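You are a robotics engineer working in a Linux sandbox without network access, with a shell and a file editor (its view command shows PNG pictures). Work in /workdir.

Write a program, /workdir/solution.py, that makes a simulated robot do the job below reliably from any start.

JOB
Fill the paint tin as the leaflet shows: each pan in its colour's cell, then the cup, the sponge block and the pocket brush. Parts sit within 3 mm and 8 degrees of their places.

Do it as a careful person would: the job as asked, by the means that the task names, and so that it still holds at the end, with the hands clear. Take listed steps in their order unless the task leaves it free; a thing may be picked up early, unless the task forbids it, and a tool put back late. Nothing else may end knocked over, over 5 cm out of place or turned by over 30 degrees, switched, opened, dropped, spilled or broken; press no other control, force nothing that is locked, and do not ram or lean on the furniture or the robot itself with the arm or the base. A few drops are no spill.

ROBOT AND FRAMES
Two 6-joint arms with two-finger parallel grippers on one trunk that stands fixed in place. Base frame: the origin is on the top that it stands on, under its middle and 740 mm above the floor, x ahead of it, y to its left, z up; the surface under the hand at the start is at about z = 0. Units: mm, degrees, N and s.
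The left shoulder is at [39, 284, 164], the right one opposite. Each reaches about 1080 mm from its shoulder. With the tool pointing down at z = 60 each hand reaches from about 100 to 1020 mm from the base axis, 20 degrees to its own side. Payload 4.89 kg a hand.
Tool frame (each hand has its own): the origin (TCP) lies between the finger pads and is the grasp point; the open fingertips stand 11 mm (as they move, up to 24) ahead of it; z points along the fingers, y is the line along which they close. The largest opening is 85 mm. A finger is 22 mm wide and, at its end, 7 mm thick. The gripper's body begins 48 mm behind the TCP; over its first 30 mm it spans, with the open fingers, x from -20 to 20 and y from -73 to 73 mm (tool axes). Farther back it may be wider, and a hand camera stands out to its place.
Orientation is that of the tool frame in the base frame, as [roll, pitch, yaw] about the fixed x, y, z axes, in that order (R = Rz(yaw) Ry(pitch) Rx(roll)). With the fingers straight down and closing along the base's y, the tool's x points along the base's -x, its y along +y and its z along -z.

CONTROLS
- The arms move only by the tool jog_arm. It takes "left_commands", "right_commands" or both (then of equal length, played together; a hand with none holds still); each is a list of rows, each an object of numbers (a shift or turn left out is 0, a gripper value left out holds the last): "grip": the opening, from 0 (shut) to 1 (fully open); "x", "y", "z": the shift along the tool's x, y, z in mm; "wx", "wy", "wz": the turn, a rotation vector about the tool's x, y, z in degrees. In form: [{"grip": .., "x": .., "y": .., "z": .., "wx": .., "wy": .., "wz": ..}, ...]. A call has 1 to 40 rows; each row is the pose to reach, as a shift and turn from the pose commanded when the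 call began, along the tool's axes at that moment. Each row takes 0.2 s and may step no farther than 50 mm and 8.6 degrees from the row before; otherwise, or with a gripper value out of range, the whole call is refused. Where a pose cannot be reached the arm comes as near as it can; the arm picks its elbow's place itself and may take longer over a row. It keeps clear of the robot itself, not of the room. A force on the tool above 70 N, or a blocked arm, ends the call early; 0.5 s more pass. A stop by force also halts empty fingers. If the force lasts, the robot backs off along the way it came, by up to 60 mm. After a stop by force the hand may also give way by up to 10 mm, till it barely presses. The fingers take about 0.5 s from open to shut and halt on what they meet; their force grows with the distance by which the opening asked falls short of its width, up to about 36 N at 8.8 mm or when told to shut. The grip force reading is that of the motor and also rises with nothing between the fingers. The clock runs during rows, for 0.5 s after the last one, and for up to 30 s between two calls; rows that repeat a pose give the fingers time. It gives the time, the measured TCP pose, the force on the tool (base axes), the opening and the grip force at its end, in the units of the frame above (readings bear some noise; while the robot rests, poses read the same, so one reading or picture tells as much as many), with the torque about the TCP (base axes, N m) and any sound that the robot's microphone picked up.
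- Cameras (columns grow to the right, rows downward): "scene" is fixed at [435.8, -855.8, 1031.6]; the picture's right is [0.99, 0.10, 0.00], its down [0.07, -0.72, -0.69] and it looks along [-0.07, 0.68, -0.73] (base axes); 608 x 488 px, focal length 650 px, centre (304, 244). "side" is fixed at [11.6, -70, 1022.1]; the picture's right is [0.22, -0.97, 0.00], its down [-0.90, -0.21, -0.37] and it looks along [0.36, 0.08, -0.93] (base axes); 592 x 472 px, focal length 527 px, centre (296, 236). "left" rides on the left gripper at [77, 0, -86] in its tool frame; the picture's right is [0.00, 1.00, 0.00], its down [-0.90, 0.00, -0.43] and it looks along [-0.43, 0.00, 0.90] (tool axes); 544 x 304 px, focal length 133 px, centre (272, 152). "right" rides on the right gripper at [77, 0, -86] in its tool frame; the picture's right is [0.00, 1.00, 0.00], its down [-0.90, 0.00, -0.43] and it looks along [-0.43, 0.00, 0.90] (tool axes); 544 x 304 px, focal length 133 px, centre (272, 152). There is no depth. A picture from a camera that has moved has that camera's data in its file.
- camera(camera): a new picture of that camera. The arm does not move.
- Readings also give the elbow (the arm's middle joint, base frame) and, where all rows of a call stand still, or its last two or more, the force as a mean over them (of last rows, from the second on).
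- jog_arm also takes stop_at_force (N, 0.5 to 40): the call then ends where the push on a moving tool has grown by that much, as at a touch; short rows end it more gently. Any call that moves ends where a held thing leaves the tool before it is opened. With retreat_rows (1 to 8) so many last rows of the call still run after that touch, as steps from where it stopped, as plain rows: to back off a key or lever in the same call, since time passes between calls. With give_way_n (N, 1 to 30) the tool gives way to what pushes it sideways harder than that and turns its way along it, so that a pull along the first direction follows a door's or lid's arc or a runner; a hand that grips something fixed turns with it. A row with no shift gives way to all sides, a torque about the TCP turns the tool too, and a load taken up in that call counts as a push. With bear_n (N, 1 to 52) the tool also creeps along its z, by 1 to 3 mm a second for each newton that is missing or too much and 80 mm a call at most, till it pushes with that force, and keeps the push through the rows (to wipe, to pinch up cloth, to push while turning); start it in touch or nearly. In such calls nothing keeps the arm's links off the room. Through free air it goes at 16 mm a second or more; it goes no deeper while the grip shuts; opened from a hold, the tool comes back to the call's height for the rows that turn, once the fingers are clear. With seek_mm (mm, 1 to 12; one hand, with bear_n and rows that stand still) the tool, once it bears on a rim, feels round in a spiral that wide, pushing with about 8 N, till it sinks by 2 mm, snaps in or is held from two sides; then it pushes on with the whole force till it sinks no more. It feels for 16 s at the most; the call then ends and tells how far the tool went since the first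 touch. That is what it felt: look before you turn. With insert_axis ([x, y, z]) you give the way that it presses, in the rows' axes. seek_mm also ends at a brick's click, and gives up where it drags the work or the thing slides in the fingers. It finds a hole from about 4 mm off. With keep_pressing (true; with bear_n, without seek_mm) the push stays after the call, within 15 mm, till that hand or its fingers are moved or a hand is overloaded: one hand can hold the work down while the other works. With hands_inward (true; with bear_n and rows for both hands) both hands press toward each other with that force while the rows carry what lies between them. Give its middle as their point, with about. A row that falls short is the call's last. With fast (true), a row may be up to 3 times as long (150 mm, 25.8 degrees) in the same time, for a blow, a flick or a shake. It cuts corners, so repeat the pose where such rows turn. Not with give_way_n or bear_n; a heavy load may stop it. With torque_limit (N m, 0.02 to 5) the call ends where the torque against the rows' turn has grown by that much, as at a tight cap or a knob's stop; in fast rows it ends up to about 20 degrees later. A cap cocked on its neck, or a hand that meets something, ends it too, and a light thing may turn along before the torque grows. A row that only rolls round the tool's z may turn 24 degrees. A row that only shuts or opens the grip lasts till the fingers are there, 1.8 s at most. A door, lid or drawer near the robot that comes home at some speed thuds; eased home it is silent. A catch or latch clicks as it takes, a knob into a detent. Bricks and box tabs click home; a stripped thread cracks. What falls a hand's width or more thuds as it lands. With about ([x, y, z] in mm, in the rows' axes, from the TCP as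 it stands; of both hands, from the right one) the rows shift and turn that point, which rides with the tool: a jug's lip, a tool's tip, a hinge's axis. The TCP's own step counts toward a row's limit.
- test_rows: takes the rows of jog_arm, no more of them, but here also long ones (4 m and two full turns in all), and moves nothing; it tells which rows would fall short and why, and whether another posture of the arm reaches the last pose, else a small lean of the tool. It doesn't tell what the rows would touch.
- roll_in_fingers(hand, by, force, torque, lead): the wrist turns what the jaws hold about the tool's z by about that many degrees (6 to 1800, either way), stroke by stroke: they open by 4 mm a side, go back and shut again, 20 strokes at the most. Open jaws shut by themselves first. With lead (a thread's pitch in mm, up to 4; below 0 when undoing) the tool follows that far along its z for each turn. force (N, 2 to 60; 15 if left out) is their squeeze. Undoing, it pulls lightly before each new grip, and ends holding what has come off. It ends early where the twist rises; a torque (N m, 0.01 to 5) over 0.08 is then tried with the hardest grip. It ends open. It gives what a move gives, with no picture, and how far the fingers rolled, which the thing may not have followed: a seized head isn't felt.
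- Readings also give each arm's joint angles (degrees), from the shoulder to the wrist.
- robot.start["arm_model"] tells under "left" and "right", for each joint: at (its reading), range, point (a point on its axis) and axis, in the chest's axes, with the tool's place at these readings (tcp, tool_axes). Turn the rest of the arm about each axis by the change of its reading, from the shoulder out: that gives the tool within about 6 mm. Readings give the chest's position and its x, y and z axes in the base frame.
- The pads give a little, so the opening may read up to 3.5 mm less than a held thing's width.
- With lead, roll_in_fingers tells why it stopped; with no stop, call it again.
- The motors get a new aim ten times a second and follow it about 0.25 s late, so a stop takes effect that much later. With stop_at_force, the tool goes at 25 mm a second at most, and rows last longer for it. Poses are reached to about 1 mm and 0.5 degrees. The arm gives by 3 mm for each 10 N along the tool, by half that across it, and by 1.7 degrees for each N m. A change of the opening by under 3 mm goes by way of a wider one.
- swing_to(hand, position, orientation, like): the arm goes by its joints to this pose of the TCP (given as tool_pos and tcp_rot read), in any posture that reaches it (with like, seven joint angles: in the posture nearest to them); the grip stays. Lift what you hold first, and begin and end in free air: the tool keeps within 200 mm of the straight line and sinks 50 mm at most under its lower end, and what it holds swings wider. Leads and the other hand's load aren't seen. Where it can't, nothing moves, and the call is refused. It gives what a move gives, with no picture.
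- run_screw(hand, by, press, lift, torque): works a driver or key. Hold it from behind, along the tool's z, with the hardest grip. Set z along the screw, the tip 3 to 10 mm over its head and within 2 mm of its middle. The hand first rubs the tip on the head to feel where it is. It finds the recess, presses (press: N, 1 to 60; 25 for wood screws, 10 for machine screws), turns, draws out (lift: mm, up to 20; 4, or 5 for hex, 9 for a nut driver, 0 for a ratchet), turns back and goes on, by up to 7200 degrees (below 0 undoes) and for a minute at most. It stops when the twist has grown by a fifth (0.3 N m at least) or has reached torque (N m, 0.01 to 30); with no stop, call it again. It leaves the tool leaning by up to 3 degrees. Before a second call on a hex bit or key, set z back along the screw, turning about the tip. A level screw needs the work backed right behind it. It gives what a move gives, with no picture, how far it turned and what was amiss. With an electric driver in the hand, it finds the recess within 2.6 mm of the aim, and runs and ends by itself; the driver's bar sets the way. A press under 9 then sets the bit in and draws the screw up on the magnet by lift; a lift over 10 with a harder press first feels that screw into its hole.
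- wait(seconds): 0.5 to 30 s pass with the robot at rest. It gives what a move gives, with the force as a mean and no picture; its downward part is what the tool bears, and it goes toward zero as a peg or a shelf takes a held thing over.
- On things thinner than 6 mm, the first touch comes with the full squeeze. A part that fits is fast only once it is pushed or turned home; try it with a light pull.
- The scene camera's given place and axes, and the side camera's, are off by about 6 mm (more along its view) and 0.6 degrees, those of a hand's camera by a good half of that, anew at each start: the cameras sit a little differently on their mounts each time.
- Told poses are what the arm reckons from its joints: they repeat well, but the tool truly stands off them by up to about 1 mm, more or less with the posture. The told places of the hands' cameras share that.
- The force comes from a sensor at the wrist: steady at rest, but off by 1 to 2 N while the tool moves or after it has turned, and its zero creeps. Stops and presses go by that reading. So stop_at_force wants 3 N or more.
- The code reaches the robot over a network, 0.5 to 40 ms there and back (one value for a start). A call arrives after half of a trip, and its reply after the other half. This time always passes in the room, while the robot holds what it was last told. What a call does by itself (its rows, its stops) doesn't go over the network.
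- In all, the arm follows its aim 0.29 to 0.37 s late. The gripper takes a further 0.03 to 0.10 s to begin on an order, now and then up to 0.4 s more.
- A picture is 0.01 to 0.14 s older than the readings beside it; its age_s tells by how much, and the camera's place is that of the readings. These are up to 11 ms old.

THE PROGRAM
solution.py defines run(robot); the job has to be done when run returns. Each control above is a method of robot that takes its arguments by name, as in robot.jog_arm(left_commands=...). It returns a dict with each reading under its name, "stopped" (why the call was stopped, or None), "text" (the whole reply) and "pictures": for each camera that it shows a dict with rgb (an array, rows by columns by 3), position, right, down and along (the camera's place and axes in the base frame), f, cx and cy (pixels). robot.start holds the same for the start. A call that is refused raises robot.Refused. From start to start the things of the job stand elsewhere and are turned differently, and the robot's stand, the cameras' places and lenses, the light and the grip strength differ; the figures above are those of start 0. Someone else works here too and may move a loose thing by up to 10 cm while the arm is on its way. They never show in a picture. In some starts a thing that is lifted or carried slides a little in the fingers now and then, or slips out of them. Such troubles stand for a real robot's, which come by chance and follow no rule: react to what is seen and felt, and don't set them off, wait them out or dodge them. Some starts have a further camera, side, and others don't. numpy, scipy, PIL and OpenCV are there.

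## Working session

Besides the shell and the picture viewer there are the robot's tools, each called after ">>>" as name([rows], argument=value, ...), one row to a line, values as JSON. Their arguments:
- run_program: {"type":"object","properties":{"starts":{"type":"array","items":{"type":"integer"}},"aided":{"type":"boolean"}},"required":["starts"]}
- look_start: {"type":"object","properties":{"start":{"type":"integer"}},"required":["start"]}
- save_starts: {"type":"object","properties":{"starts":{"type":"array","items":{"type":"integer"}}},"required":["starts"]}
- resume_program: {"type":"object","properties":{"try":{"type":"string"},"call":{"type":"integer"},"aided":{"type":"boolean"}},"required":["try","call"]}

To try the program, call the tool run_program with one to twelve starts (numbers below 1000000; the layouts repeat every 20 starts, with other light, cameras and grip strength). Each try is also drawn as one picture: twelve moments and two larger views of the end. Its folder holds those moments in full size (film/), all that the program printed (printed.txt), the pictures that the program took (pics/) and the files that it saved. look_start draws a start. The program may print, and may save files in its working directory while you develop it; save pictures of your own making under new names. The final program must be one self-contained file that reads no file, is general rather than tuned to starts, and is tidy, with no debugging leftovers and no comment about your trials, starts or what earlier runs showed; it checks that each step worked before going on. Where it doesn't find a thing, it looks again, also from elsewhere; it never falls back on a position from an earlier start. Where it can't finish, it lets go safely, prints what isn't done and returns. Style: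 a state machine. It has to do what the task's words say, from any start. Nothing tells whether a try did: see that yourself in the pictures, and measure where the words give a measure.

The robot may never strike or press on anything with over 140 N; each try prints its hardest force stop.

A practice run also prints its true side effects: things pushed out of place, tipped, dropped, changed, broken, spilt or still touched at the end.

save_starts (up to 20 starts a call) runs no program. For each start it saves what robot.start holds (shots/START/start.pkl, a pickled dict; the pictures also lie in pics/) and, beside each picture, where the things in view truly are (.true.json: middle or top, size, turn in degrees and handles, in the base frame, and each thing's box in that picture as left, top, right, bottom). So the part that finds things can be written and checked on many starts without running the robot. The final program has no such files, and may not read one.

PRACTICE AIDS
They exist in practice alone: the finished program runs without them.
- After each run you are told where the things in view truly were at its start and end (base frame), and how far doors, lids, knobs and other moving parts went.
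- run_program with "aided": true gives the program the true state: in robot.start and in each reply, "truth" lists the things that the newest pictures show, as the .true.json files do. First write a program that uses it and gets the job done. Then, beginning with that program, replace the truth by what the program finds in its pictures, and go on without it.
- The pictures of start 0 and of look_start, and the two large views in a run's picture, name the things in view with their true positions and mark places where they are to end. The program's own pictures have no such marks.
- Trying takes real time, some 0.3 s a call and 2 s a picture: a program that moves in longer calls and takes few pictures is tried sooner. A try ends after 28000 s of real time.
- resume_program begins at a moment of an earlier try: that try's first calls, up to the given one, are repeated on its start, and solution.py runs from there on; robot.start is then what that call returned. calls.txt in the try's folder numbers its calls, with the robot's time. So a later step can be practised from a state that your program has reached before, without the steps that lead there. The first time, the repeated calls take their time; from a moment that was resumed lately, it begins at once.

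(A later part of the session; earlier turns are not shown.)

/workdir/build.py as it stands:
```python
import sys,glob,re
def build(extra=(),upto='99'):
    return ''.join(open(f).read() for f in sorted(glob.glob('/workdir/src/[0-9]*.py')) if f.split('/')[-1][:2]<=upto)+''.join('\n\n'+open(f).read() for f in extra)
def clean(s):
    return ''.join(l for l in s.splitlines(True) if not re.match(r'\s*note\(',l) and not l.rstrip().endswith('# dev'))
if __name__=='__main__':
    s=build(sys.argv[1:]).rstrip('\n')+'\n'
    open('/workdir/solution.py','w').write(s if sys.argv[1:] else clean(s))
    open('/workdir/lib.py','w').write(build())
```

```bash
cd /workdir && cat src/80_job.py | sed -n 1,500p | grep -v "note(" | head -330
```

```text
# ---------------------------------------------------------------------------------------------------------------------
# The job
# ---------------------------------------------------------------------------------------------------------------------

LOOKOUTS = ((450, -40, 330), (400, 60, 380), (420, -180, 380), (420, 180, 380))
CHART_POSES = (((118, 26, 62), (0, 20, -20)), ((85, -10, 62), (90, 70, 110)),
               ((70, 26, 62), (180, 160, -160)), ((85, 0, 62), (-90, -70, -110)))
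SURVEY_EYES = ((70, 30), (200, 60), (220, 190), (90, 190), (-40, 190), (-40, 385), (90, 385), (220, 385))
SEARCH_EYES = SURVEY_EYES + ((90, 480), (-120, 90), (-120, -70))
OVERVIEW = (64, 0, 205), -47 * X  # the tool's place over the tin, and its shift in its own axes
TABLE = np.array([95.0, 0, 0]), np.array([250.0, 530])  # the middle and half the size of the area that is searched
RIM_SHOWS = 0.036  # the least rim_strength of the white pan's top
TRIES = 20  # for each place
SEARCHES = 3  # of the whole table, for each place
STEPS = 700  # of the state machine


class State(enum.Enum):
    FIND_TIN = enum.auto()
    CALIBRATE = enum.auto()
    SURVEY = enum.auto()
    OVERVIEW = enum.auto()
    CHOOSE = enum.auto()
    INSPECT = enum.auto()
    PEER = enum.auto()
    PICK = enum.auto()
    CARRY = enum.auto()
    INSERT = enum.auto()
    PUT_DOWN = enum.auto()
    CHECK = enum.auto()
    NUDGE = enum.auto()
    SEARCH_TIN = enum.auto()
    SEARCH_NEAR = enum.auto()
    SEARCH_TABLE = enum.auto()
    RECOVER = enum.auto()
    REVIEW = enum.auto()
    FINISH = enum.auto()
    DONE = enum.auto()


class Job:
    """The state machine. Each state is a method that returns the next state; any Trouble leads to RECOVER."""

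    def __init__(self, robot):
        self.rig, self.room = Rig(robot), Room()
        self.arm = self.rig.right  # the one at work; the other one is parked
        self.calibrated = set()  # arms
        self.lookout = None  # the view from high above in which the tin was found
        self.tin_view = None  # the whole tin, as it was after the last part went in
        self.tries, self.searches = collections.Counter(), collections.Counter()  # by place
        self.name = None  # of the place that is to be filled next
        self.part = self.plan = None
        self.views = []  # the close views of that part
        self.holding = False
        self.setbacks = 0  # since it was taken
        self.lost = None  # a part that isn't where it was last known
        self.sought = None  # the last one that was looked for
        self.reviewed = False

    def run(self):
        state = State.FIND_TIN
        for step in itertools.count():
            if step == STEPS:
                state = State.FINISH
            try:
                state = getattr(self, state.name.lower())()
            except (Trouble, self.rig.robot.Refused, ValueError) as trouble:  # ValueError: a fit with nothing to go by
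                print(f"{state.name.lower()} ({self.name or 'tin'}): {trouble}")
                state = State.DONE if state is State.FINISH else State.RECOVER
            if state is State.DONE:
                break
        missing = [name for name in PLACES if name not in self.room.placed]
        print("Not in place: " + ", ".join(missing) if missing else "The tin is filled.")

    # Moving and looking

    def space(self):
        return Space(self.room, self.arm, self.part if self.holding else None)

    def use(self, arm):
        if arm is not self.arm:
            self.space().travel(self.arm.park, FULL_OPENING)
            self.arm = arm

    def look(self):
        view = self.arm.look()
        view.evidence = evidence(view, self.room)
        return view

    def look_from(self, eye, target):
        """A view of the target from about this place; None where the hand can't get there."""
        space = self.space()
        for pose in itertools.islice(space.viewpoints(eye, target, FULL_OPENING), 3):
            way = space.way_to(pose, FULL_OPENING)
            if way and not self.arm.move(way, opening=FULL_OPENING, settle=1):
                return self.look()
        return None

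    def look_round(self, target, toward, sights, count):
        """Views of a target, each from a bearing (counted from toward), distance and height."""
        views = []
        for arm in sorted(self.rig.arms, key=lambda arm: abs(target[1] - arm.base[1]) - 120 * (arm is self.arm)):
            for bearing, distance, height in sights:
                if len(views) < count:
                    self.use(arm)
                    eye = target * (1, 1, 0) + distance * turn(bearing * Z) @ toward + height * Z
                    views += filter(None, [self.look_from(eye, target)])
        return views

    def survey_side(self, places, shift=(0, 0, 0)):
        eyes = [self.room.tin.world((x, self.arm.sign * y, 215)) + shift for x, y in places]
        return list(filter(None, (self.look_from(eye, eye * (1, 1, 0) + 25 * X) for eye in eyes)))

    def load(self):
        return self.plan.grip.local(self.part.kind.skin)

    def check_hold(self):
        self.part.pose = self.arm.pose @ self.plan.grip.inverse()
        if not -4 < self.arm.opening - self.plan.width < 2.5:
            self.holding, self.lost = False, self.part
            self.room.loose.remove(self.part)
            raise Trouble(f"the fingers are {self.arm.opening:.1f} mm apart and don't hold it")

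    def let_go(self):
        self.arm.grip(self.plan.leaving)
        self.holding, self.arm.aim = False, self.arm.pose
        self.arm.go([hover(self.arm.aim, self.plan.leaving)], step=10, settle=1)

    def lower(self, tool, beyond, touch):
        """Goes down to a pose and on by a little, till a touch. Returns how far above the pose it ended."""
        up = way_up(tool)
        if not self.arm.move([tool.shifted(9 * up)], step=5, touch=touch + 2):
            self.arm.move([tool.shifted(-beyond * up)], step=2, touch=touch, settle=1)
        return (self.arm.pose.p - tool.p) @ up

    def ground_below(self):
        """The held part's pose, were it set straight down."""
        pose = self.part.pose
        return pose.shifted((self.room.ground(pose.p) + self.part.kind.extent(pose.R[2]) - pose.p[2]) * Z)

    def count_as_placed(self):
        self.part.pose = self.room.tin @ PLACES[self.name]
        self.room.loose.remove(self.part)
        self.room.placed[self.name] = self.part
        return State.OVERVIEW

    # The states

    def find_tin(self):
        self.searches["tin"] += 1
        if self.searches["tin"] > SEARCHES:
            print("The tin and its leaflet can't be made out.")
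            return State.FINISH
        for arm in self.rig.arms:
            arm.go([arm.aim.shifted(max(arm.park.p[2] - arm.aim.p[2], 1) * Z), arm.park], opening=FULL_OPENING)
        self.arm, self.calibrated, self.views = self.rig.right, set(), []
        for place in LOOKOUTS[self.searches["tin"] - 1:]:
            self.space().travel(Pose(place, DOWN), settle=1)
            view = self.arm.look()
            tin = find_tin(view)
            leaflet = tin and find_leaflet(view, tin)
            if leaflet:
                self.room.tin, self.room.leaflet, self.lookout = tin, leaflet, view
                return State.CALIBRATE
        return State.FIND_TIN

    def calibrate(self):
        arm, room = self.arm, self.room
        poses = [min((room.tin @ Pose(place, turn(yaw * Z) @ DOWN) for yaw in yaws),
                     key=lambda pose: strain(arm, pose) == np.inf) for place, yaws in CHART_POSES]
        sightings = []
        for pose in sorted(poses, key=lambda pose: arm.posture(pose).twist):
            self.space().travel(pose, FULL_OPENING, settle=2)
            view = arm.look()
            sightings += filter(None, [sight_tin(view, find_chart(view, room.tin))])
        if len(sightings) < 3:
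            raise Trouble(f"the {arm.side} camera doesn't make out the chart")
        room.tin = calibrate(arm, [edges for _, edges in sightings], room.tin, bool(self.calibrated))
        self.views += [edges.view for _, edges in sightings]
        arm.balance = white_balance([edges.view for _, edges in sightings], room.tin)
        room.leaflet = find_leaflet(self.lookout, room.tin) or room.leaflet
        return State.SURVEY

    def survey(self):
        arm, room = self.arm, self.room
        self.views += self.survey_side(SURVEY_EYES)
        sightings = filter(None, (sight_tin(view, room.tin) for view in self.views if view.arm is arm))
        room.tin = calibrate(arm, [edges for _, edges in sightings], room.tin, bool(self.calibrated))
        self.calibrated.add(arm)
        if len(self.calibrated) < 2:
            self.use(self.rig.other(arm))
            return State.CALIBRATE
        room.leaflet = refit_leaflet(self.views, room.leaflet)
        for view in self.views:
            view.evidence = evidence(view, room)
        find_parts(self.views, room, room.tin.world(TABLE[0]), TABLE[1])
        return State.OVERVIEW

    def overview(self):
        """Keeps a picture of the whole tin, by which a part that falls onto it can be found."""
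        poses = [self.room.tin @ Pose(OVERVIEW[0], turn(yaw * Z) @ DOWN) @ Pose(OVERVIEW[1]) for yaw in (0, 90, -90)]
        self.tin_view = None
        for pose in sorted(poses, key=lambda pose: pose.gap(self.arm.aim)[1]):
            way = self.space().way_to(pose, FULL_OPENING)
            if way:
                self.arm.go(way, opening=FULL_OPENING, settle=2)
                self.tin_view = self.look()
                self.room.follow_tin([self.tin_view])
                break
        return State.CHOOSE

    def choose(self):
        """Takes up the next place in the leaflet's order. The white pan is only told from the others' bottoms once
        all of them show their paint, so pans that hide it are turned up first."""
        if self.lost:
            return State.SEARCH_TIN
        room = self.room
        self.name = next((name for name in PLACES if name not in room.placed
                          and self.tries[name] < TRIES and self.searches[name] <= SEARCHES), None)
        if not self.name:
            return State.FINISH if self.reviewed else State.REVIEW
        named = name_parts(room)
        self.part = named.get(self.name)
        unseen = [name for name in COLOURS if name not in named and name not in room.placed]
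        if self.name in unseen or (self.name == "white" and unseen):
            unnamed = [part for part in room.loose if part.kind is PAN and part not in named.values()
                       and not (part.inspected and part.upright and part.look is PAINT)]
            self.part = max(unnamed, key=lambda part: part.merit, default=self.part)
        return State.INSPECT if self.part else State.SEARCH_TABLE

    def inspect(self):
        """Looks at the part closely, from three sides."""
        part, room = self.part, self.room
        self.tries[self.name] += 1
        if self.tries[self.name] > TRIES:
            return State.CHOOSE
        middle = part.pose.world(part.look.seat.p * (part.kind is BRUSH))
        on_side = 50 < part.tilt < 130 and part.kind is not BRUSH
        toward = unit(part.pose.R[:, 2 if on_side else 1] * (1, 1, 0))
        sights = [(bearing, 115 if on_side else 70, 160) for bearing in (0, 180)]
        sights += [(90, 70, 160), (270, 70, 160), (45, 90, 200), (225, 90, 200), (135, 90, 200), (315, 90, 200)]
        self.views = self.look_round(middle, toward, sights, 3)
        room.loose.remove(part)
        if room.in_tin(middle, 10):
            room.follow_tin(self.views, part)
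            room.loose += filter(None, [recognise(self.views, room, middle * (1, 1, 0) + FLOOR * Z, part)])
        else:
            find_parts(self.views, room, middle, np.array([25.0, 25.0]), part)
        self.part = min(room.loose, key=lambda other: np.linalg.norm(other.pose.p - part.pose.p), default=None)
        if not self.part or np.linalg.norm(self.part.pose.p - part.pose.p) > 25:
            self.lost = part
            return State.CHOOSE
        self.part.inspected = True
        sameness = self.part.pose.R[:, 2] @ part.pose.R[:, 2]
        if self.part.look in (BLANK, SIDE, END) and part.inspected and abs(sameness) > 0.8:
            if sameness < 0:
                self.part.swap_faces()
            self.part.rims = part.rims
        elif self.part.look in (SIDE, END):
            face_paint(self.part, self.views)
        return State.PEER if self.part.look is BLANK and self.part.tilt < 90 else State.PICK

    def peer(self):
        """Tells the white pan's top from any pan's bottom, by the rim round the paint, seen from very near."""
        part, room = self.part, self.room
        top, bottom = part.rims
        if not top and "white" not in room.placed:
            face = part.seen
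            sights = [(bearing, distance, face.p[2] + height) for distance, height in ((48, 48), (55, 62), (62, 90))
                      for bearing in (0, 180, 90, 270)]
            views = self.look_round(face.p, unit(face.R[:, 0] * (1, 1, 0)), sights, 4)
            rims = [rim for rim in (rim_strength(view, face) for view in views) if rim is not None]
            if len(rims) < 3:
                part.flat = False
                return State.PICK
            top = max(np.median(rims), 0.001)
            part.rims = top, bottom
        rivals = [other.rims[0] for other in room.loose if other.look is BLANK]
        if top < (bottom or max(RIM_SHOWS, *rivals)):
            part.swap_faces()
        return State.PICK

    def pick(self):
        part = self.part
        name = self.name if name_parts(self.room).get(self.name) is part else None
        if name and is_seated(self.room, name, part.pose, (2.5, 1.5, 3.5) if part.kind is BRUSH else 2.1):
            return self.count_as_placed()
        if name == BRUSH.name and is_seated(self.room, name, part.pose, (2.5, 20, 3.5)):
            return State.NUDGE
        if not name and part.upright and not self.room.in_tin(part.pose.p):
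            return State.CHOOSE
        self.lost = part  # till it is held: if anything goes wrong, it and its neighbours are looked for again
        for plan in itertools.islice(plans(self.room, self.rig, part, name), 8):
            self.use(plan.arm)
            tool, goal = part.pose @ plan.grip, plan.goal @ plan.grip
            above = hover(tool, plan.taking)
            way = self.space().way_to(above, plan.taking)
            if way and self.arm.reaches(way + [tool, above, hover(goal, plan.width), goal]):
                break
        else:
            raise Trouble("no grip has room")
        self.plan, self.setbacks = plan, 0
        self.arm.go(way, opening=plan.taking, settle=1)
        view = self.look()
        seen = part.seen
        merit, again = part.look.fit([view], seen, (1, 1, 0.3, 1, 1, 3))
        if view.shows(seen.world(part.look.patch)).all() and (merit < 0.35 or again.gap(seen)[0] > 3.5):
            raise Trouble("it isn't where it was seen")
        settle(part, self.views + [view], self.room)
        tool = part.pose @ plan.grip
        self.arm.go([hover(tool, plan.taking)])
        if self.lower(tool, 0, 4) > 1.5:
            raise Trouble("the fingers met something on the way down")
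        self.arm.grip(plan.width - 10)
        slip = plan.grip.R @ tool.local(self.arm.pose.p) * np.abs(1 - np.abs(plan.grip.R[:, 1]))
        plan.grip = plan.grip.shifted(slip)
        self.holding, self.lost = True, None
        self.check_hold()
        return State.CARRY

    def carry(self):
        plan, load = self.plan, self.load()
        self.arm.move([hover(self.arm.aim, plan.width, load)], step=10)
        self.check_hold()
        way = self.space().way_to(hover(plan.goal @ plan.grip, plan.width, load), load=load)
        if not way:
            raise Trouble("no clear way with it in the hand")
        stopped = self.arm.move(way, step=25, settle=2)
        self.check_hold()
        if stopped:
```

```bash
cd /workdir && cat src/80_job.py | grep -v "note(" | sed -n 330,500p; sed -n 345,425p solution.py
```

```text
        if stopped:
            raise Trouble(stopped)
        return State.INSERT if plan.final else State.PUT_DOWN

    def insert(self):
        plan, room = self.plan, self.room
        goal = room.tin.inverse() @ plan.goal
        before = room.tin.p  # dev
        room.follow_tin([self.look()], self.part, shifts=(0,))
        tool = room.tin @ goal @ plan.grip
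        self.arm.go([hover(tool, plan.width, self.load())])
        height = self.lower(tool, 0 if self.part.kind is BRUSH else 3, 3.5)
        self.check_hold()
        if height > 2 and self.part.kind is not BRUSH:
            self.arm.feel_in()
            height = self.arm.pose.p[2] - tool.p[2]
            self.check_hold()
        if height > (2 if self.part.kind is BRUSH else 3.5):
            raise Trouble(f"it stays {height:.1f} mm above its seat")
        self.let_go()
        return State.CHECK

    def put_down(self):
        height = self.lower(self.plan.goal @ self.plan.grip, 4, 3.5)
        self.check_hold()
        if height > 8 and self.setbacks < 3:
            raise Trouble("something lies on the spot that was free")
        self.let_go()
        return State.INSPECT

    def check(self):
        """The brush has no stop along its length, so it is measured from three sides."""
        view = self.look()
        self.room.follow_tin([view], self.part, shifts=(0,))
        if self.part.kind is not BRUSH and shows_in_place([view], self.room, self.name, self.part):
            return self.count_as_placed()
        return State.INSPECT

    def nudge(self):
        """Pushes the brush along its cradles to its place, with the back of a shut finger."""
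        place = self.room.tin @ PLACES[BRUSH.name]
        off = place.local(self.part.pose.p)[2]
        out = np.sign(off) * place.R[:, 2]
        end = place.p + (BRUSH.half[2] + FINGER_THICKNESS) * out + (tip_reach(0) - 0.5) * Z
        for side in (1, -1):
            tool = Pose(end, np.column_stack([np.cross(Z, side * out), side * out, -Z]))
            start = tool.shifted((abs(off) + 3) * out)
            way = self.space().way_to(hover(start, 0), 0)
            if way:
                self.arm.go(way, opening=0, settle=3)
                if self.lower(start, 0, 4) > 1.5 or self.arm.move([tool], step=2, touch=5, settle=2):
                    raise Trouble("the finger met something")
                self.arm.go([tool.shifted(3 * out), hover(tool.shifted(3 * out), 0)], step=10)
                self.part.pose = place
                return State.INSPECT
        raise Trouble("no clear way to the brush's end")

    def search_tin(self):
        """Compares the tin with its last picture, and looks closely where it has changed. A doubtful find is only
        taken once the table has been searched."""
        room, before, searches = self.room, self.tin_view, self.searches[self.name]
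        if before:
            self.use(before.arm)
            self.space().travel(before.tool, FULL_OPENING, settle=2)
            sights = [(bearing + 40 * searches, 60, 175) for bearing in (0, 120, 240, 60, 180, 300)]
            found = []
            for spot in strays(before, self.look(), room)[:3 + searches]:
                if not any(part.merit > SURE_MERIT for part in found):
                    found += filter(None, [recognise(self.look_round(spot, X, sights, 3), room, spot, self.lost)])
            part = max(found, key=lambda part: part.merit, default=None)
            if part and (searches or part.merit > SURE_MERIT):
                self.part, self.lost = part, None
                room.loose = [other for other in room.loose if other.pose.gap(part.pose)[0] > 10] + [part]
                return State.INSPECT
        return State.SEARCH_NEAR

    def search_near(self):
        """Looks round the place where a part was lost."""
        self.sought, self.lost = self.lost, None
        middle = self.sought.pose.p * (1, 1, 0)
        sights = [(bearing, 90, 215) for bearing in (0, 90, 180, 270, 45, 135, 225, 315)]
        find_parts(self.look_round(middle, X, sights, 4), self.room, middle, np.array([130.0, 130.0]))
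        return State.CHOOSE

    def search_table(self):
        """Looks over the whole table again, from other places each time; then over the tin, if need be."""
        self.searches[self.name] += 1
        if self.searches[self.name] <= SEARCHES:
            shift = turn(137 * self.searches[self.name] * Z) @ (45 * X) + 15 * Z
            views = []
            for arm in (self.arm, self.rig.other(self.arm)):
                self.use(arm)
                views += self.survey_side(SEARCH_EYES, shift)
            find_parts(views, self.room, self.room.tin.world(TABLE[0]), TABLE[1] + 30)
            if len(self.room.loose) + len(self.room.placed) < len(PLACES) or self.searches[self.name] > 1:
                self.lost = self.sought
        return State.CHOOSE

    def recover(self):
        """Draws the hand up, and puts down what it holds: on a free spot, or at last right where it is."""
        room, plan, part = self.room, self.plan, self.part
        self.arm.move([hover(self.arm.aim, self.arm.opening, self.load() if self.holding else None)], step=10)
        if not self.holding:
            return State.CHOOSE if len(self.calibrated) == 2 else State.FIND_TIN
        self.check_hold()
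        self.setbacks += 1
        self.plan = replace(plan, leaving=plan.width + 8, final=False)
        goals = on_spots(free_spots(room, self.rig, part)[self.setbacks - 1:], part.kind, plan.goal.R)
        for goal in sorted(goals, key=lambda goal: strain(self.arm, goal @ plan.grip) + goal.gap(part.pose)[0] / 5):
            if stroke_is_clear(self.space(), goal @ plan.grip, (plan.width, self.plan.leaving), MARGINS[1]):
                self.plan.goal = goal
                return State.CARRY
        self.plan.goal = self.ground_below()
        return State.PUT_DOWN

    def review(self):
        """Looks once more whether every part still sits in its place."""
        room, self.reviewed = self.room, True
        eyes = room.tin.world(grid((0,), (-80, -27, 27, 80), (160,)))
        views = list(filter(None, (self.look_from(eye, eye * (1, 1, 0)) for eye in eyes)))
        room.follow_tin(views)
        for name, part in list(room.placed.items()):
            del room.placed[name]
            nearest = best_views(views, part.seen.p, 2)
            for view in nearest:
                view.evidence = evidence(view, room)
            if not nearest or shows_in_place(nearest, room, name, part):
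                room.placed[name] = part
            else:
                room.loose.append(part)
        return State.CHOOSE

    def finish(self):
        if self.holding:
            self.lower(self.ground_below() @ self.plan.grip, 4, 3.5)
            self.let_go()
        self.space().travel(self.arm.park, FULL_OPENING)
        return State.DONE


def is_seated(room, name, pose, play):
    """Whether a part in this pose sits in its place, with this play along the tin's axes."""
    pose, place = room.tin.inverse() @ pose, PLACES[name]
    askew = 0 if name in (CUP.name, BRUSH.name) else angle(pose.R[:, 0], place.R[:, 0])
    return ((np.abs(pose.p - place.p) < play).all() and angle(pose.R[:, 2], place.R[:, 2]) < 7
            and min(askew, 180 - askew) < 7)


def shows_in_place(views, room, name, part):
    """Whether the views leave no doubt that a part sits in its place."""
    seat = room.tin @ PLACES[name] @ part.look.seat
    merit, seen = part.look.fit(views, seat, (2, 2, 0.01, 0.01, 0.01, 5))
    colour = part.look.colour(views, room, seen)
    return (merit > 0.38 and unlike(colour, part.colour) < 0.4
            and is_seated(room, name, seen @ part.look.seat.inverse(), 2.1 if part.kind is BRUSH else 1.6))


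def run(robot):
    Job(robot).run()
                self.aim = self.aim.nudged(0.25 * np.r_[self.pose.p - self.aim.p, turn_of(self.pose.R @ self.aim.R.T)])
        return None

    def go(self, goals, **options):
        """As move, where a stop isn't expected."""
        stopped = self.move(goals, **options)
        if stopped:
            raise Trouble(f"the {self.side} arm stopped: {stopped}")

    def grip(self, opening):
        rows = [{"grip": float(np.clip(opening / FULL_OPENING, 0, 1))}] * 2
        self.rig.readings = self.rig.robot.jog_arm(**{f"{self.side}_commands": rows})

    def feel_in(self):
        """Feels round for the opening on whose rim the held thing stands, and presses it in."""
        self.rig.readings = self.rig.robot.jog_arm(**{f"{self.side}_commands": [{"z": 0.0}] * 2}, bear_n=8, seek_mm=4,
                                                   insert_axis=(-self.aim.R[2]).tolist())
        self.aim = self.pose

    def look(self):
        return View(self, self.rig.robot.camera(camera=self.side)["pictures"][self.side])


class Rig:
    """The robot, its newest readings and its arms."""

    def __init__(self, robot):
        self.robot, self.readings = robot, robot.start
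        self.left, self.right = Arm(self, "left"), Arm(self, "right")
        self.arms = (self.left, self.right)

    def other(self, arm):
        return self.right if arm is self.left else self.left


# ---------------------------------------------------------------------------------------------------------------------
# Pictures
# ---------------------------------------------------------------------------------------------------------------------

EDGE_NOISE = 0.35  # pixels
LEAST_EDGE = 7.0  # grey levels per pixel


def sample(image, pixels, method=cv2.INTER_LINEAR):
    """The image's values at these (column, row) places, which may have any shape."""
    flat = np.asarray(pixels, np.float32).reshape(-1, 2)
    count = len(flat)
    flat = np.vstack([flat, np.zeros((256 - count % 256, 2), np.float32)]).reshape(-1, 256, 2)
    values = cv2.remap(image, flat, None, method, borderMode=cv2.BORDER_REPLICATE)
    return values.reshape(-1, *image.shape[2:])[:count].reshape(*np.shape(pixels)[:-1], *image.shape[2:])


def solve(misses, x, spread, rounds=3):
    """Robust least squares: makes misses(x) small, in pixels, while x stays within about spread of zero."""
    for _ in range(rounds):
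        now = misses(x)
        slopes = np.column_stack([(misses(x + 0.01 * step) - now) / 0.01 for step in np.eye(len(x))])
        weights = 1 / (EDGE_NOISE ** 2 + now ** 2)
        firmness = slopes.T @ (weights[:, None] * slopes) + np.diag(1 / spread ** 2)
        x = x - np.linalg.solve(firmness, slopes.T @ (weights * now) + x / spread ** 2)
    return x


def joined(outlines):
    return tuple(np.vstack(column) for column in zip(*outlines))


def line_edge(a, b, step):
    """An outline, which is points and the edge's direction at each, along a line and short of its ends."""
    points = along_line(a, b, step)[1:-1]
    return points, np.tile(unit(np.subtract(b, a)), (len(points), 1))


def rectangle_edges(middle, half, step):
    corners = middle + np.array([(-1, -1, 0), (1, -1, 0), (1, 1, 0), (-1, 1, 0)]) * (*half, 0)
    return joined([line_edge(a, b, step) for a, b in zip(corners, np.roll(corners, -1, 0))])


def circle_edges(middle, radius, count):
    spokes = turn(np.outer(np.arange(count) * 360 / count, Z)) @ X
    return middle + radius * spokes, np.cross(Z, spokes)
```

```bash
cd /workdir && cat dev/log.py; cat runs/018_start160/printed.txt; ls runs/018_start160/pics | wc -l; awk '{print $1,$2,$4}' runs/018_start160/calls.txt | sed -n 200,330p | tr '\n' ';'
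```

```text
import pickle, time, traceback
LOG, NOTES, JOB, STATE, CAP = [], [], [None], [""], [2200]
def _truth(job):
    return {t["name"]: t for t in job.rig.readings.get("truth") or []}
def _snap(job):
    part = job.part
    return dict(state=STATE[0], name=job.name, holding=job.holding, tin=job.room.tin and (job.room.tin.p, job.room.tin.R),
                leaflet=job.room.leaflet and (job.room.leaflet.p, job.room.leaflet.R), placed=list(job.room.placed),
                part=part and (LOOKS.index(part.look), part.pose.p, part.pose.R),
                grip=job.plan and (job.plan.grip.p, job.plan.grip.R, job.plan.width))
def _look(self):
    reply = self.rig.robot.camera(camera=self.side)
    pic = dict(reply["pictures"][self.side])
    LOG.append(dict(tag=STATE[0], cam=self.side, pic=pic, read={k: v for k, v in self.rig.readings.items() if k not in ("pictures", "truth", "arm_model")},
                    truth=reply.get("truth"), mount=(self.mount.p, self.mount.R), offset=self.offset.copy(), balance=self.balance.copy(), snap=_snap(JOB[0])))
    view = View(self, pic)
    view.index = len(LOG) - 1
    return view
Arm.look = _look
def _fmt(v):
    if isinstance(v, (str, bool, type(None))): return str(v)
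    return np.array2string(np.round(np.array(v, float), 2), separator=",").replace(" ", "")
LINES = []
def note(what, **values):
    job = JOB[0]
    if what == "check" and STATE[0] == "review": what = "recheck"
    extra = ""
    T = _truth(job)
    if T and job.part is not None and job.plan is not None and what in ("gripped", "lifted", "insert", "seek", "put down", "check"):
        at = job.arm.pose @ job.plan.grip.inverse() if what != "check" else job.room.tin @ PLACES[job.name]
        t = min(T.values(), key=lambda t: np.linalg.norm(at.p - t["centre"]))
        d = np.array(t["centre"]) - at.p
        extra = f" true {t['name'][:6]} d={_fmt((d @ job.arm.pose.R if what != 'check' else d).round(1))} tilt={t['tilt']}/{angle(at.R[:, 2], Z):.0f} yaw={t['yaw']}"
    LINES.append(f"  [{len(LOG) - 1}] {what} " + " ".join(f"{k}={_fmt(v)}" for k, v in values.items()) + extra)
    NOTES.append((what, len(LOG) - 1, job.name, values, extra))
def _wrap(state):
    inner = getattr(Job, state.name.lower())
    def outer(self):
        STATE[0] = state.name.lower()
        if self.rig.readings["time_s"] > CAP[0]:
            raise SystemError("dev time cap")
        if state in (State.INSPECT, State.SEARCH_TIN, State.SEARCH_NEAR, State.SEARCH_TABLE, State.RECOVER, State.REVIEW, State.NUDGE):
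            p = self.part
            LINES.append(f"{self.rig.readings['time_s']:.0f}s {state.name} {self.name} " + (f"look{LOOKS.index(p.look)} {_fmt(p.pose.p.round())} tilt{p.tilt:.0f} m{p.merit:.2f}" if p else ""))
        try:
            result = inner(self)
        except Exception as e:
            LINES.append(f"  !! {state.name}: {e}")
            raise
        if state is State.INSPECT and result is not State.CHOOSE:
            t = min(LOG[-1]["truth"] or [None], key=lambda t: t and np.linalg.norm(self.part.pose.p - t["centre"]))
            if t: LINES.append(f"  [{len(LOG) - 1}] inspected look{LOOKS.index(self.part.look)} m={self.part.merit:.2f} true {t['name'][:6]} d={_fmt((t['centre'] - self.part.pose.p).round(1))} tilt={t['tilt']}/{self.part.tilt:.0f}")
        if state is State.PICK and result is State.CARRY:
            pl, p = self.plan, self.part
            LINES.append(f"  plan {pl.arm.side} final={pl.final} w={pl.width} depth={pl.grip.p @ pl.grip.R[:, 2] + tip_reach(pl.width):.1f} lean={angle((p.pose @ pl.grip).R[:, 2], -Z):.0f} look{LOOKS.index(p.look)} flat={p.flat} tilt={p.tilt:.0f} m={p.merit:.2f}")
        return result
    setattr(Job, state.name.lower(), outer)
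for _s in State:
    if _s is not State.DONE: _wrap(_s)
def run(robot):
    t0 = time.process_time()
    JOB[0] = job = Job(robot)
    try:
        job.run()
    except Exception:
        print(traceback.format_exc()[-1500:])
    print(f"cpu {time.process_time() - t0:.0f} time {job.rig.readings['time_s']:.0f} pics {len(LOG)} tries {sum(job.tries.values())}")
    open("notes.txt", "w").write("\n".join(LINES) + "\n")
    pickle.dump(dict(log=LOG, notes=NOTES, tin=job.room.tin and (job.room.tin.p, job.room.tin.R), leaflet=job.room.leaflet and (job.room.leaflet.p, job.room.leaflet.R)), open("log.pkl", "wb"))
insert (white): the right arm stopped: the arm fell short
insert (green): the right arm stopped: the arm fell short
The tin is filled.
352
200 242.3 test_rows;201 244.2 jog_arm;202 244.2 camera;203 244.3 test_rows;204 250.2 jog_arm;205 252.3 jog_arm;206 252.3 camera;207 252.5 test_rows;208 252.5 test_rows;209 257.6 jog_arm;210 258.7 jog_arm;211 258.7 camera;212 259.7 jog_arm;213 261.6 jog_arm;214 263.5 jog_arm;215 265.0 jog_arm;216 266.7 jog_arm;217 266.7 test_rows;218 269.4 jog_arm;219 271.3 jog_arm;220 273.0 jog_arm;221 274.3 jog_arm;222 276.0 jog_arm;223 276.1 test_rows;224 277.6 jog_arm;225 277.6 camera;226 277.6 test_rows;227 281.2 jog_arm;228 281.2 camera;229 281.2 test_rows;230 282.7 jog_arm;231 282.7 camera;232 283.4 test_rows;233 283.4 test_rows;234 288.6 jog_arm;235 290.1 jog_arm;236 290.1 camera;237 291.0 jog_arm;238 292.5 jog_arm;239 294.4 jog_arm;240 295.7 jog_arm;241 297.2 jog_arm;242 297.3 test_rows;243 303.0 jog_arm;244 303.0 camera;245 303.9 jog_arm;246 305.6 jog_arm;247 307.3 jog_arm;248 324.8 jog_arm;249 327.0 jog_arm;250 328.5 jog_arm;251 329.8 jog_arm;252 329.8 test_rows;253 333.5 jog_arm;254 333.6 test_rows;255 337.1 jog_arm;256 337.1 camera;257 337.2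 test_rows;258 338.9 jog_arm;259 338.9 camera;260 339.0 test_rows;261 340.9 jog_arm;262 340.9 camera;263 342.0 test_rows;264 344.1 jog_arm;265 344.1 camera;266 344.3 test_rows;267 347.6 jog_arm;268 347.6 test_rows;269 350.1 jog_arm;270 350.1 camera;271 350.2 test_rows;272 352.1 jog_arm;273 352.1 camera;274 352.2 test_rows;275 355.7 jog_arm;276 355.7 camera;277 356.4 test_rows;278 356.4 test_rows;279 359.9 jog_arm;280 359.9 camera;281 360.9 jog_arm;282 362.4 jog_arm;283 364.3 jog_arm;284 366.0 jog_arm;285 367.5 jog_arm;286 367.6 test_rows;287 372.5 jog_arm;288 372.5 camera;289 373.4 jog_arm;290 375.1 jog_arm;291 376.9 jog_arm;292 383.5 jog_arm;293 384.8 jog_arm;294 386.3 jog_arm;295 386.3 camera;296 386.4 test_rows;297 388.3 jog_arm;298 388.3 camera;299 388.5 test_rows;300 390.6 jog_arm;301 390.6 camera;302 390.7 test_rows;303 392.6 jog_arm;304 392.6 camera;305 392.7 test_rows;306 394.2 jog_arm;307 394.2 camera;308 395.2 test_rows;309 395.2 test_rows;310 399.3 jog_arm;311 399.3 camera;312 400.3 jog_arm;313 402.0 jog_arm;314 403.9 jog_arm;315 405.2 jog_arm;316 406.7 jog_arm;317 406.8 test_rows;318 409.9 jog_arm;319 409.9 camera;320 410.8 jog_arm;321 412.5 jog_arm;322 414.2 jog_arm;323 432.1 jog_arm;324 433.7 jog_arm;325 435.2 jog_arm;326 435.2 camera;327 435.3 test_rows;328 437.2 jog_arm;329 437.2 camera;330 437.4 test_rows;
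```

```bash
cd /workdir && python3 - <<'E'
import glob
for d in sorted(glob.glob('runs/01[5-8]_start*')):
    L=[l.split() for l in open(d+'/calls.txt')]
    t=[float(l[1]) for l in L]
    long=[(int(L[i][0]),round(t[i]-t[i-1],1)) for i in range(1,len(L)) if L[i][3]=='jog_arm' and t[i]-t[i-1]>3 and L[i-1][3]=='jog_arm' and L[i-2][3]=='jog_arm' and L[i-3][3]=='jog_arm']
    print(d,long)
E
cp solution.py clean_018.py; python3 build.py dev/log.py; cat an.py
```

```text
runs/015_start28 [(108, 6.8), (335, 9.9)]
runs/015_start34 [(1536, 6.5), (1877, 3.8)]
runs/015_start47 [(749, 7.2), (964, 9.2)]
runs/016_start3 [(207, 17.5), (252, 7.0)]
runs/016_start30 [(354, 7.5), (659, 5.7)]
runs/016_start48 [(297, 7.5), (447, 6.8), (478, 7.8)]
runs/016_start54 [(371, 7.6), (703, 8.7)]
runs/017_start15 [(501, 6.3), (636, 5.3), (670, 6.7), (864, 6.6), (967, 7.9)]
runs/017_start33 []
runs/017_start36 [(195, 6.9), (258, 9.1), (421, 8.8), (574, 17.4), (602, 9.9), (630, 4.9), (664, 10.0), (692, 6.4)]
runs/017_start57 [(220, 6.6), (251, 7.0), (411, 7.4), (503, 6.4)]
runs/017_start78 [(329, 5.7), (486, 6.7), (521, 7.0), (696, 6.0), (805, 6.6)]
runs/017_start99 [(416, 6.4), (506, 17.4)]
runs/018_start113 [(415, 7.1), (539, 7.4)]
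runs/018_start128 [(294, 7.0), (598, 6.1)]
runs/018_start142 [(108, 7.0), (630, 9.0)]
runs/018_start160 [(248, 17.5), (292, 6.6), (323, 17.9), (478, 17.9), (547, 7.8), (702, 10.2)]
"""prints the unusual lines of runs' notes"""
import sys,glob,re,numpy as np
for pat in sys.argv[1:]:
  for d in sorted(glob.glob(f'runs/{pat}*')):
    print('==',d[5:]); L=open(d+'/notes.txt').read().splitlines(); head=None
    for l in L:
        odd=False
        if not l.startswith(' '):
            head=l; odd='INSPECT' not in l
            if odd: print(l[:120]); head=None
            continue
        m=re.search(r'd=\[([^\]]*)\] tilt=(\d+)/(\d+)',l)
        if m:
            dd=np.array([float(x) for x in m[1].split(',')]); odd=np.abs(dd).max()>2.2 or abs(int(m[2])-int(m[3]))>4
        h=re.search(r'height=(-?[\d.]+)',l)
        if h and abs(float(h[1]))>2: odd=True
        if '!!' in l or 'seek' in l or 'final=False' in l or 'seen=False' in l or 'side' in l or 'DROP' in l or 'stray' in l or 'peer' in l or 'ok=False' in l: odd=True
        m=re.search(r'hover merit=([\d.]+) gap=\[([\d.]+)',l)
        if m and (float(m[1])<0.55 or float(m[2])>1.6): odd=True
        m=re.search(r'\] check merit=(-?[\d.]+) gap=\[([\d.]+)',l)
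        if m and (float(m[1])<0.5 or float(m[2])>1.6): odd=True
        if odd:
            if head: print(head); head=None
            print(l[:150])
```

>>> run_program(starts=[160], aided=true)

```text
start 160: the program ran to its end; ended at 989 s after 816 calls; force stops 0; side effects: none; picture: runs/019_start160/film.png
truly, at the start (base frame, mm): white paint pan middle [509.0, -286.0, 12.0], turned 124.0 degrees; yellow paint pan middle [481.0, 400.0, 17.0], turned 124.0 degrees; orange paint pan middle [427.0, -333.0, 10.0], turned -53.0 degrees; red paint pan middle [528.0, 323.0, 8.0], turned -120.0 degrees; pink paint pan middle [412.0, -168.0, 17.0], turned -114.0 degrees; purple paint pan middle [392.0, 308.0, 17.0], turned 130.0 degrees; blue paint pan middle [481.0, -177.0, 17.0], turned 39.0 degrees; teal paint pan middle [246.0, 286.0, 17.0], turned -135.0 degrees; green paint pan middle [350.0, -127.0, 17.0], turned -19.0 degrees; brown paint pan middle [426.0, 433.0, 10.0], turned 105.0 degrees; grey paint pan middle [209.0, -204.0, 14.0], turned 91.0 degrees; black paint pan middle [209.0, 186.0, 14.0], turned 119.0 degrees; small water cup middle [307.0, -302.0, 20.0], turned 172.0 degrees; sponge block middle [455.0, -235.0, 18.0], turned 97.0 degrees; pocket brush middle [390.0, 359.0, 23.0], turned 90.0 degrees; leaflet middle [628.0, 32.0, 133.0], turned -90.0 degrees
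truly, at the end (base frame, mm): white paint pan middle [320.0, 134.0, 21.0], turned -90.0 degrees; yellow paint pan middle [320.0, 110.0, 21.0], turned 90.0 degrees; orange paint pan middle [320.0, 86.0, 21.0], turned -90.0 degrees; red paint pan middle [321.0, 62.0, 21.0], turned 90.0 degrees; pink paint pan middle [321.0, 38.0, 21.0], turned -90.0 degrees; purple paint pan middle [321.0, 14.0, 21.0], turned 90.0 degrees; blue paint pan middle [263.0, 134.0, 21.0], turned 90.0 degrees; teal paint pan middle [263.0, 110.0, 21.0], turned -90.0 degrees; green paint pan middle [262.0, 85.0, 21.0], turned 90.0 degrees; brown paint pan middle [262.0, 62.0, 21.0], turned 90.0 degrees; grey paint pan middle [262.0, 37.0, 21.0], turned 90.0 degrees; black paint pan middle [263.0, 14.0, 21.0], turned 90.0 degrees; small water cup middle [323.0, -31.0, 24.0], turned -78.0 degrees; sponge block middle [261.0, -31.0, 22.0], turned -90.0 degrees; pocket brush middle [292.0, 73.0, 27.0], turned 0.0 degrees; leaflet middle [628.0, 32.0, 133.0], turned -90.0 degrees
truly, parts that move: paint tin lid turns from 0 (shut) to 180 (open) degrees: 180 at the start, 180 to 180 on the way, 180 at the end
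insert (green): the right arm stopped: the arm fell short
The tin is filled.
cpu 67 time 988 pics 192 tries 24
```

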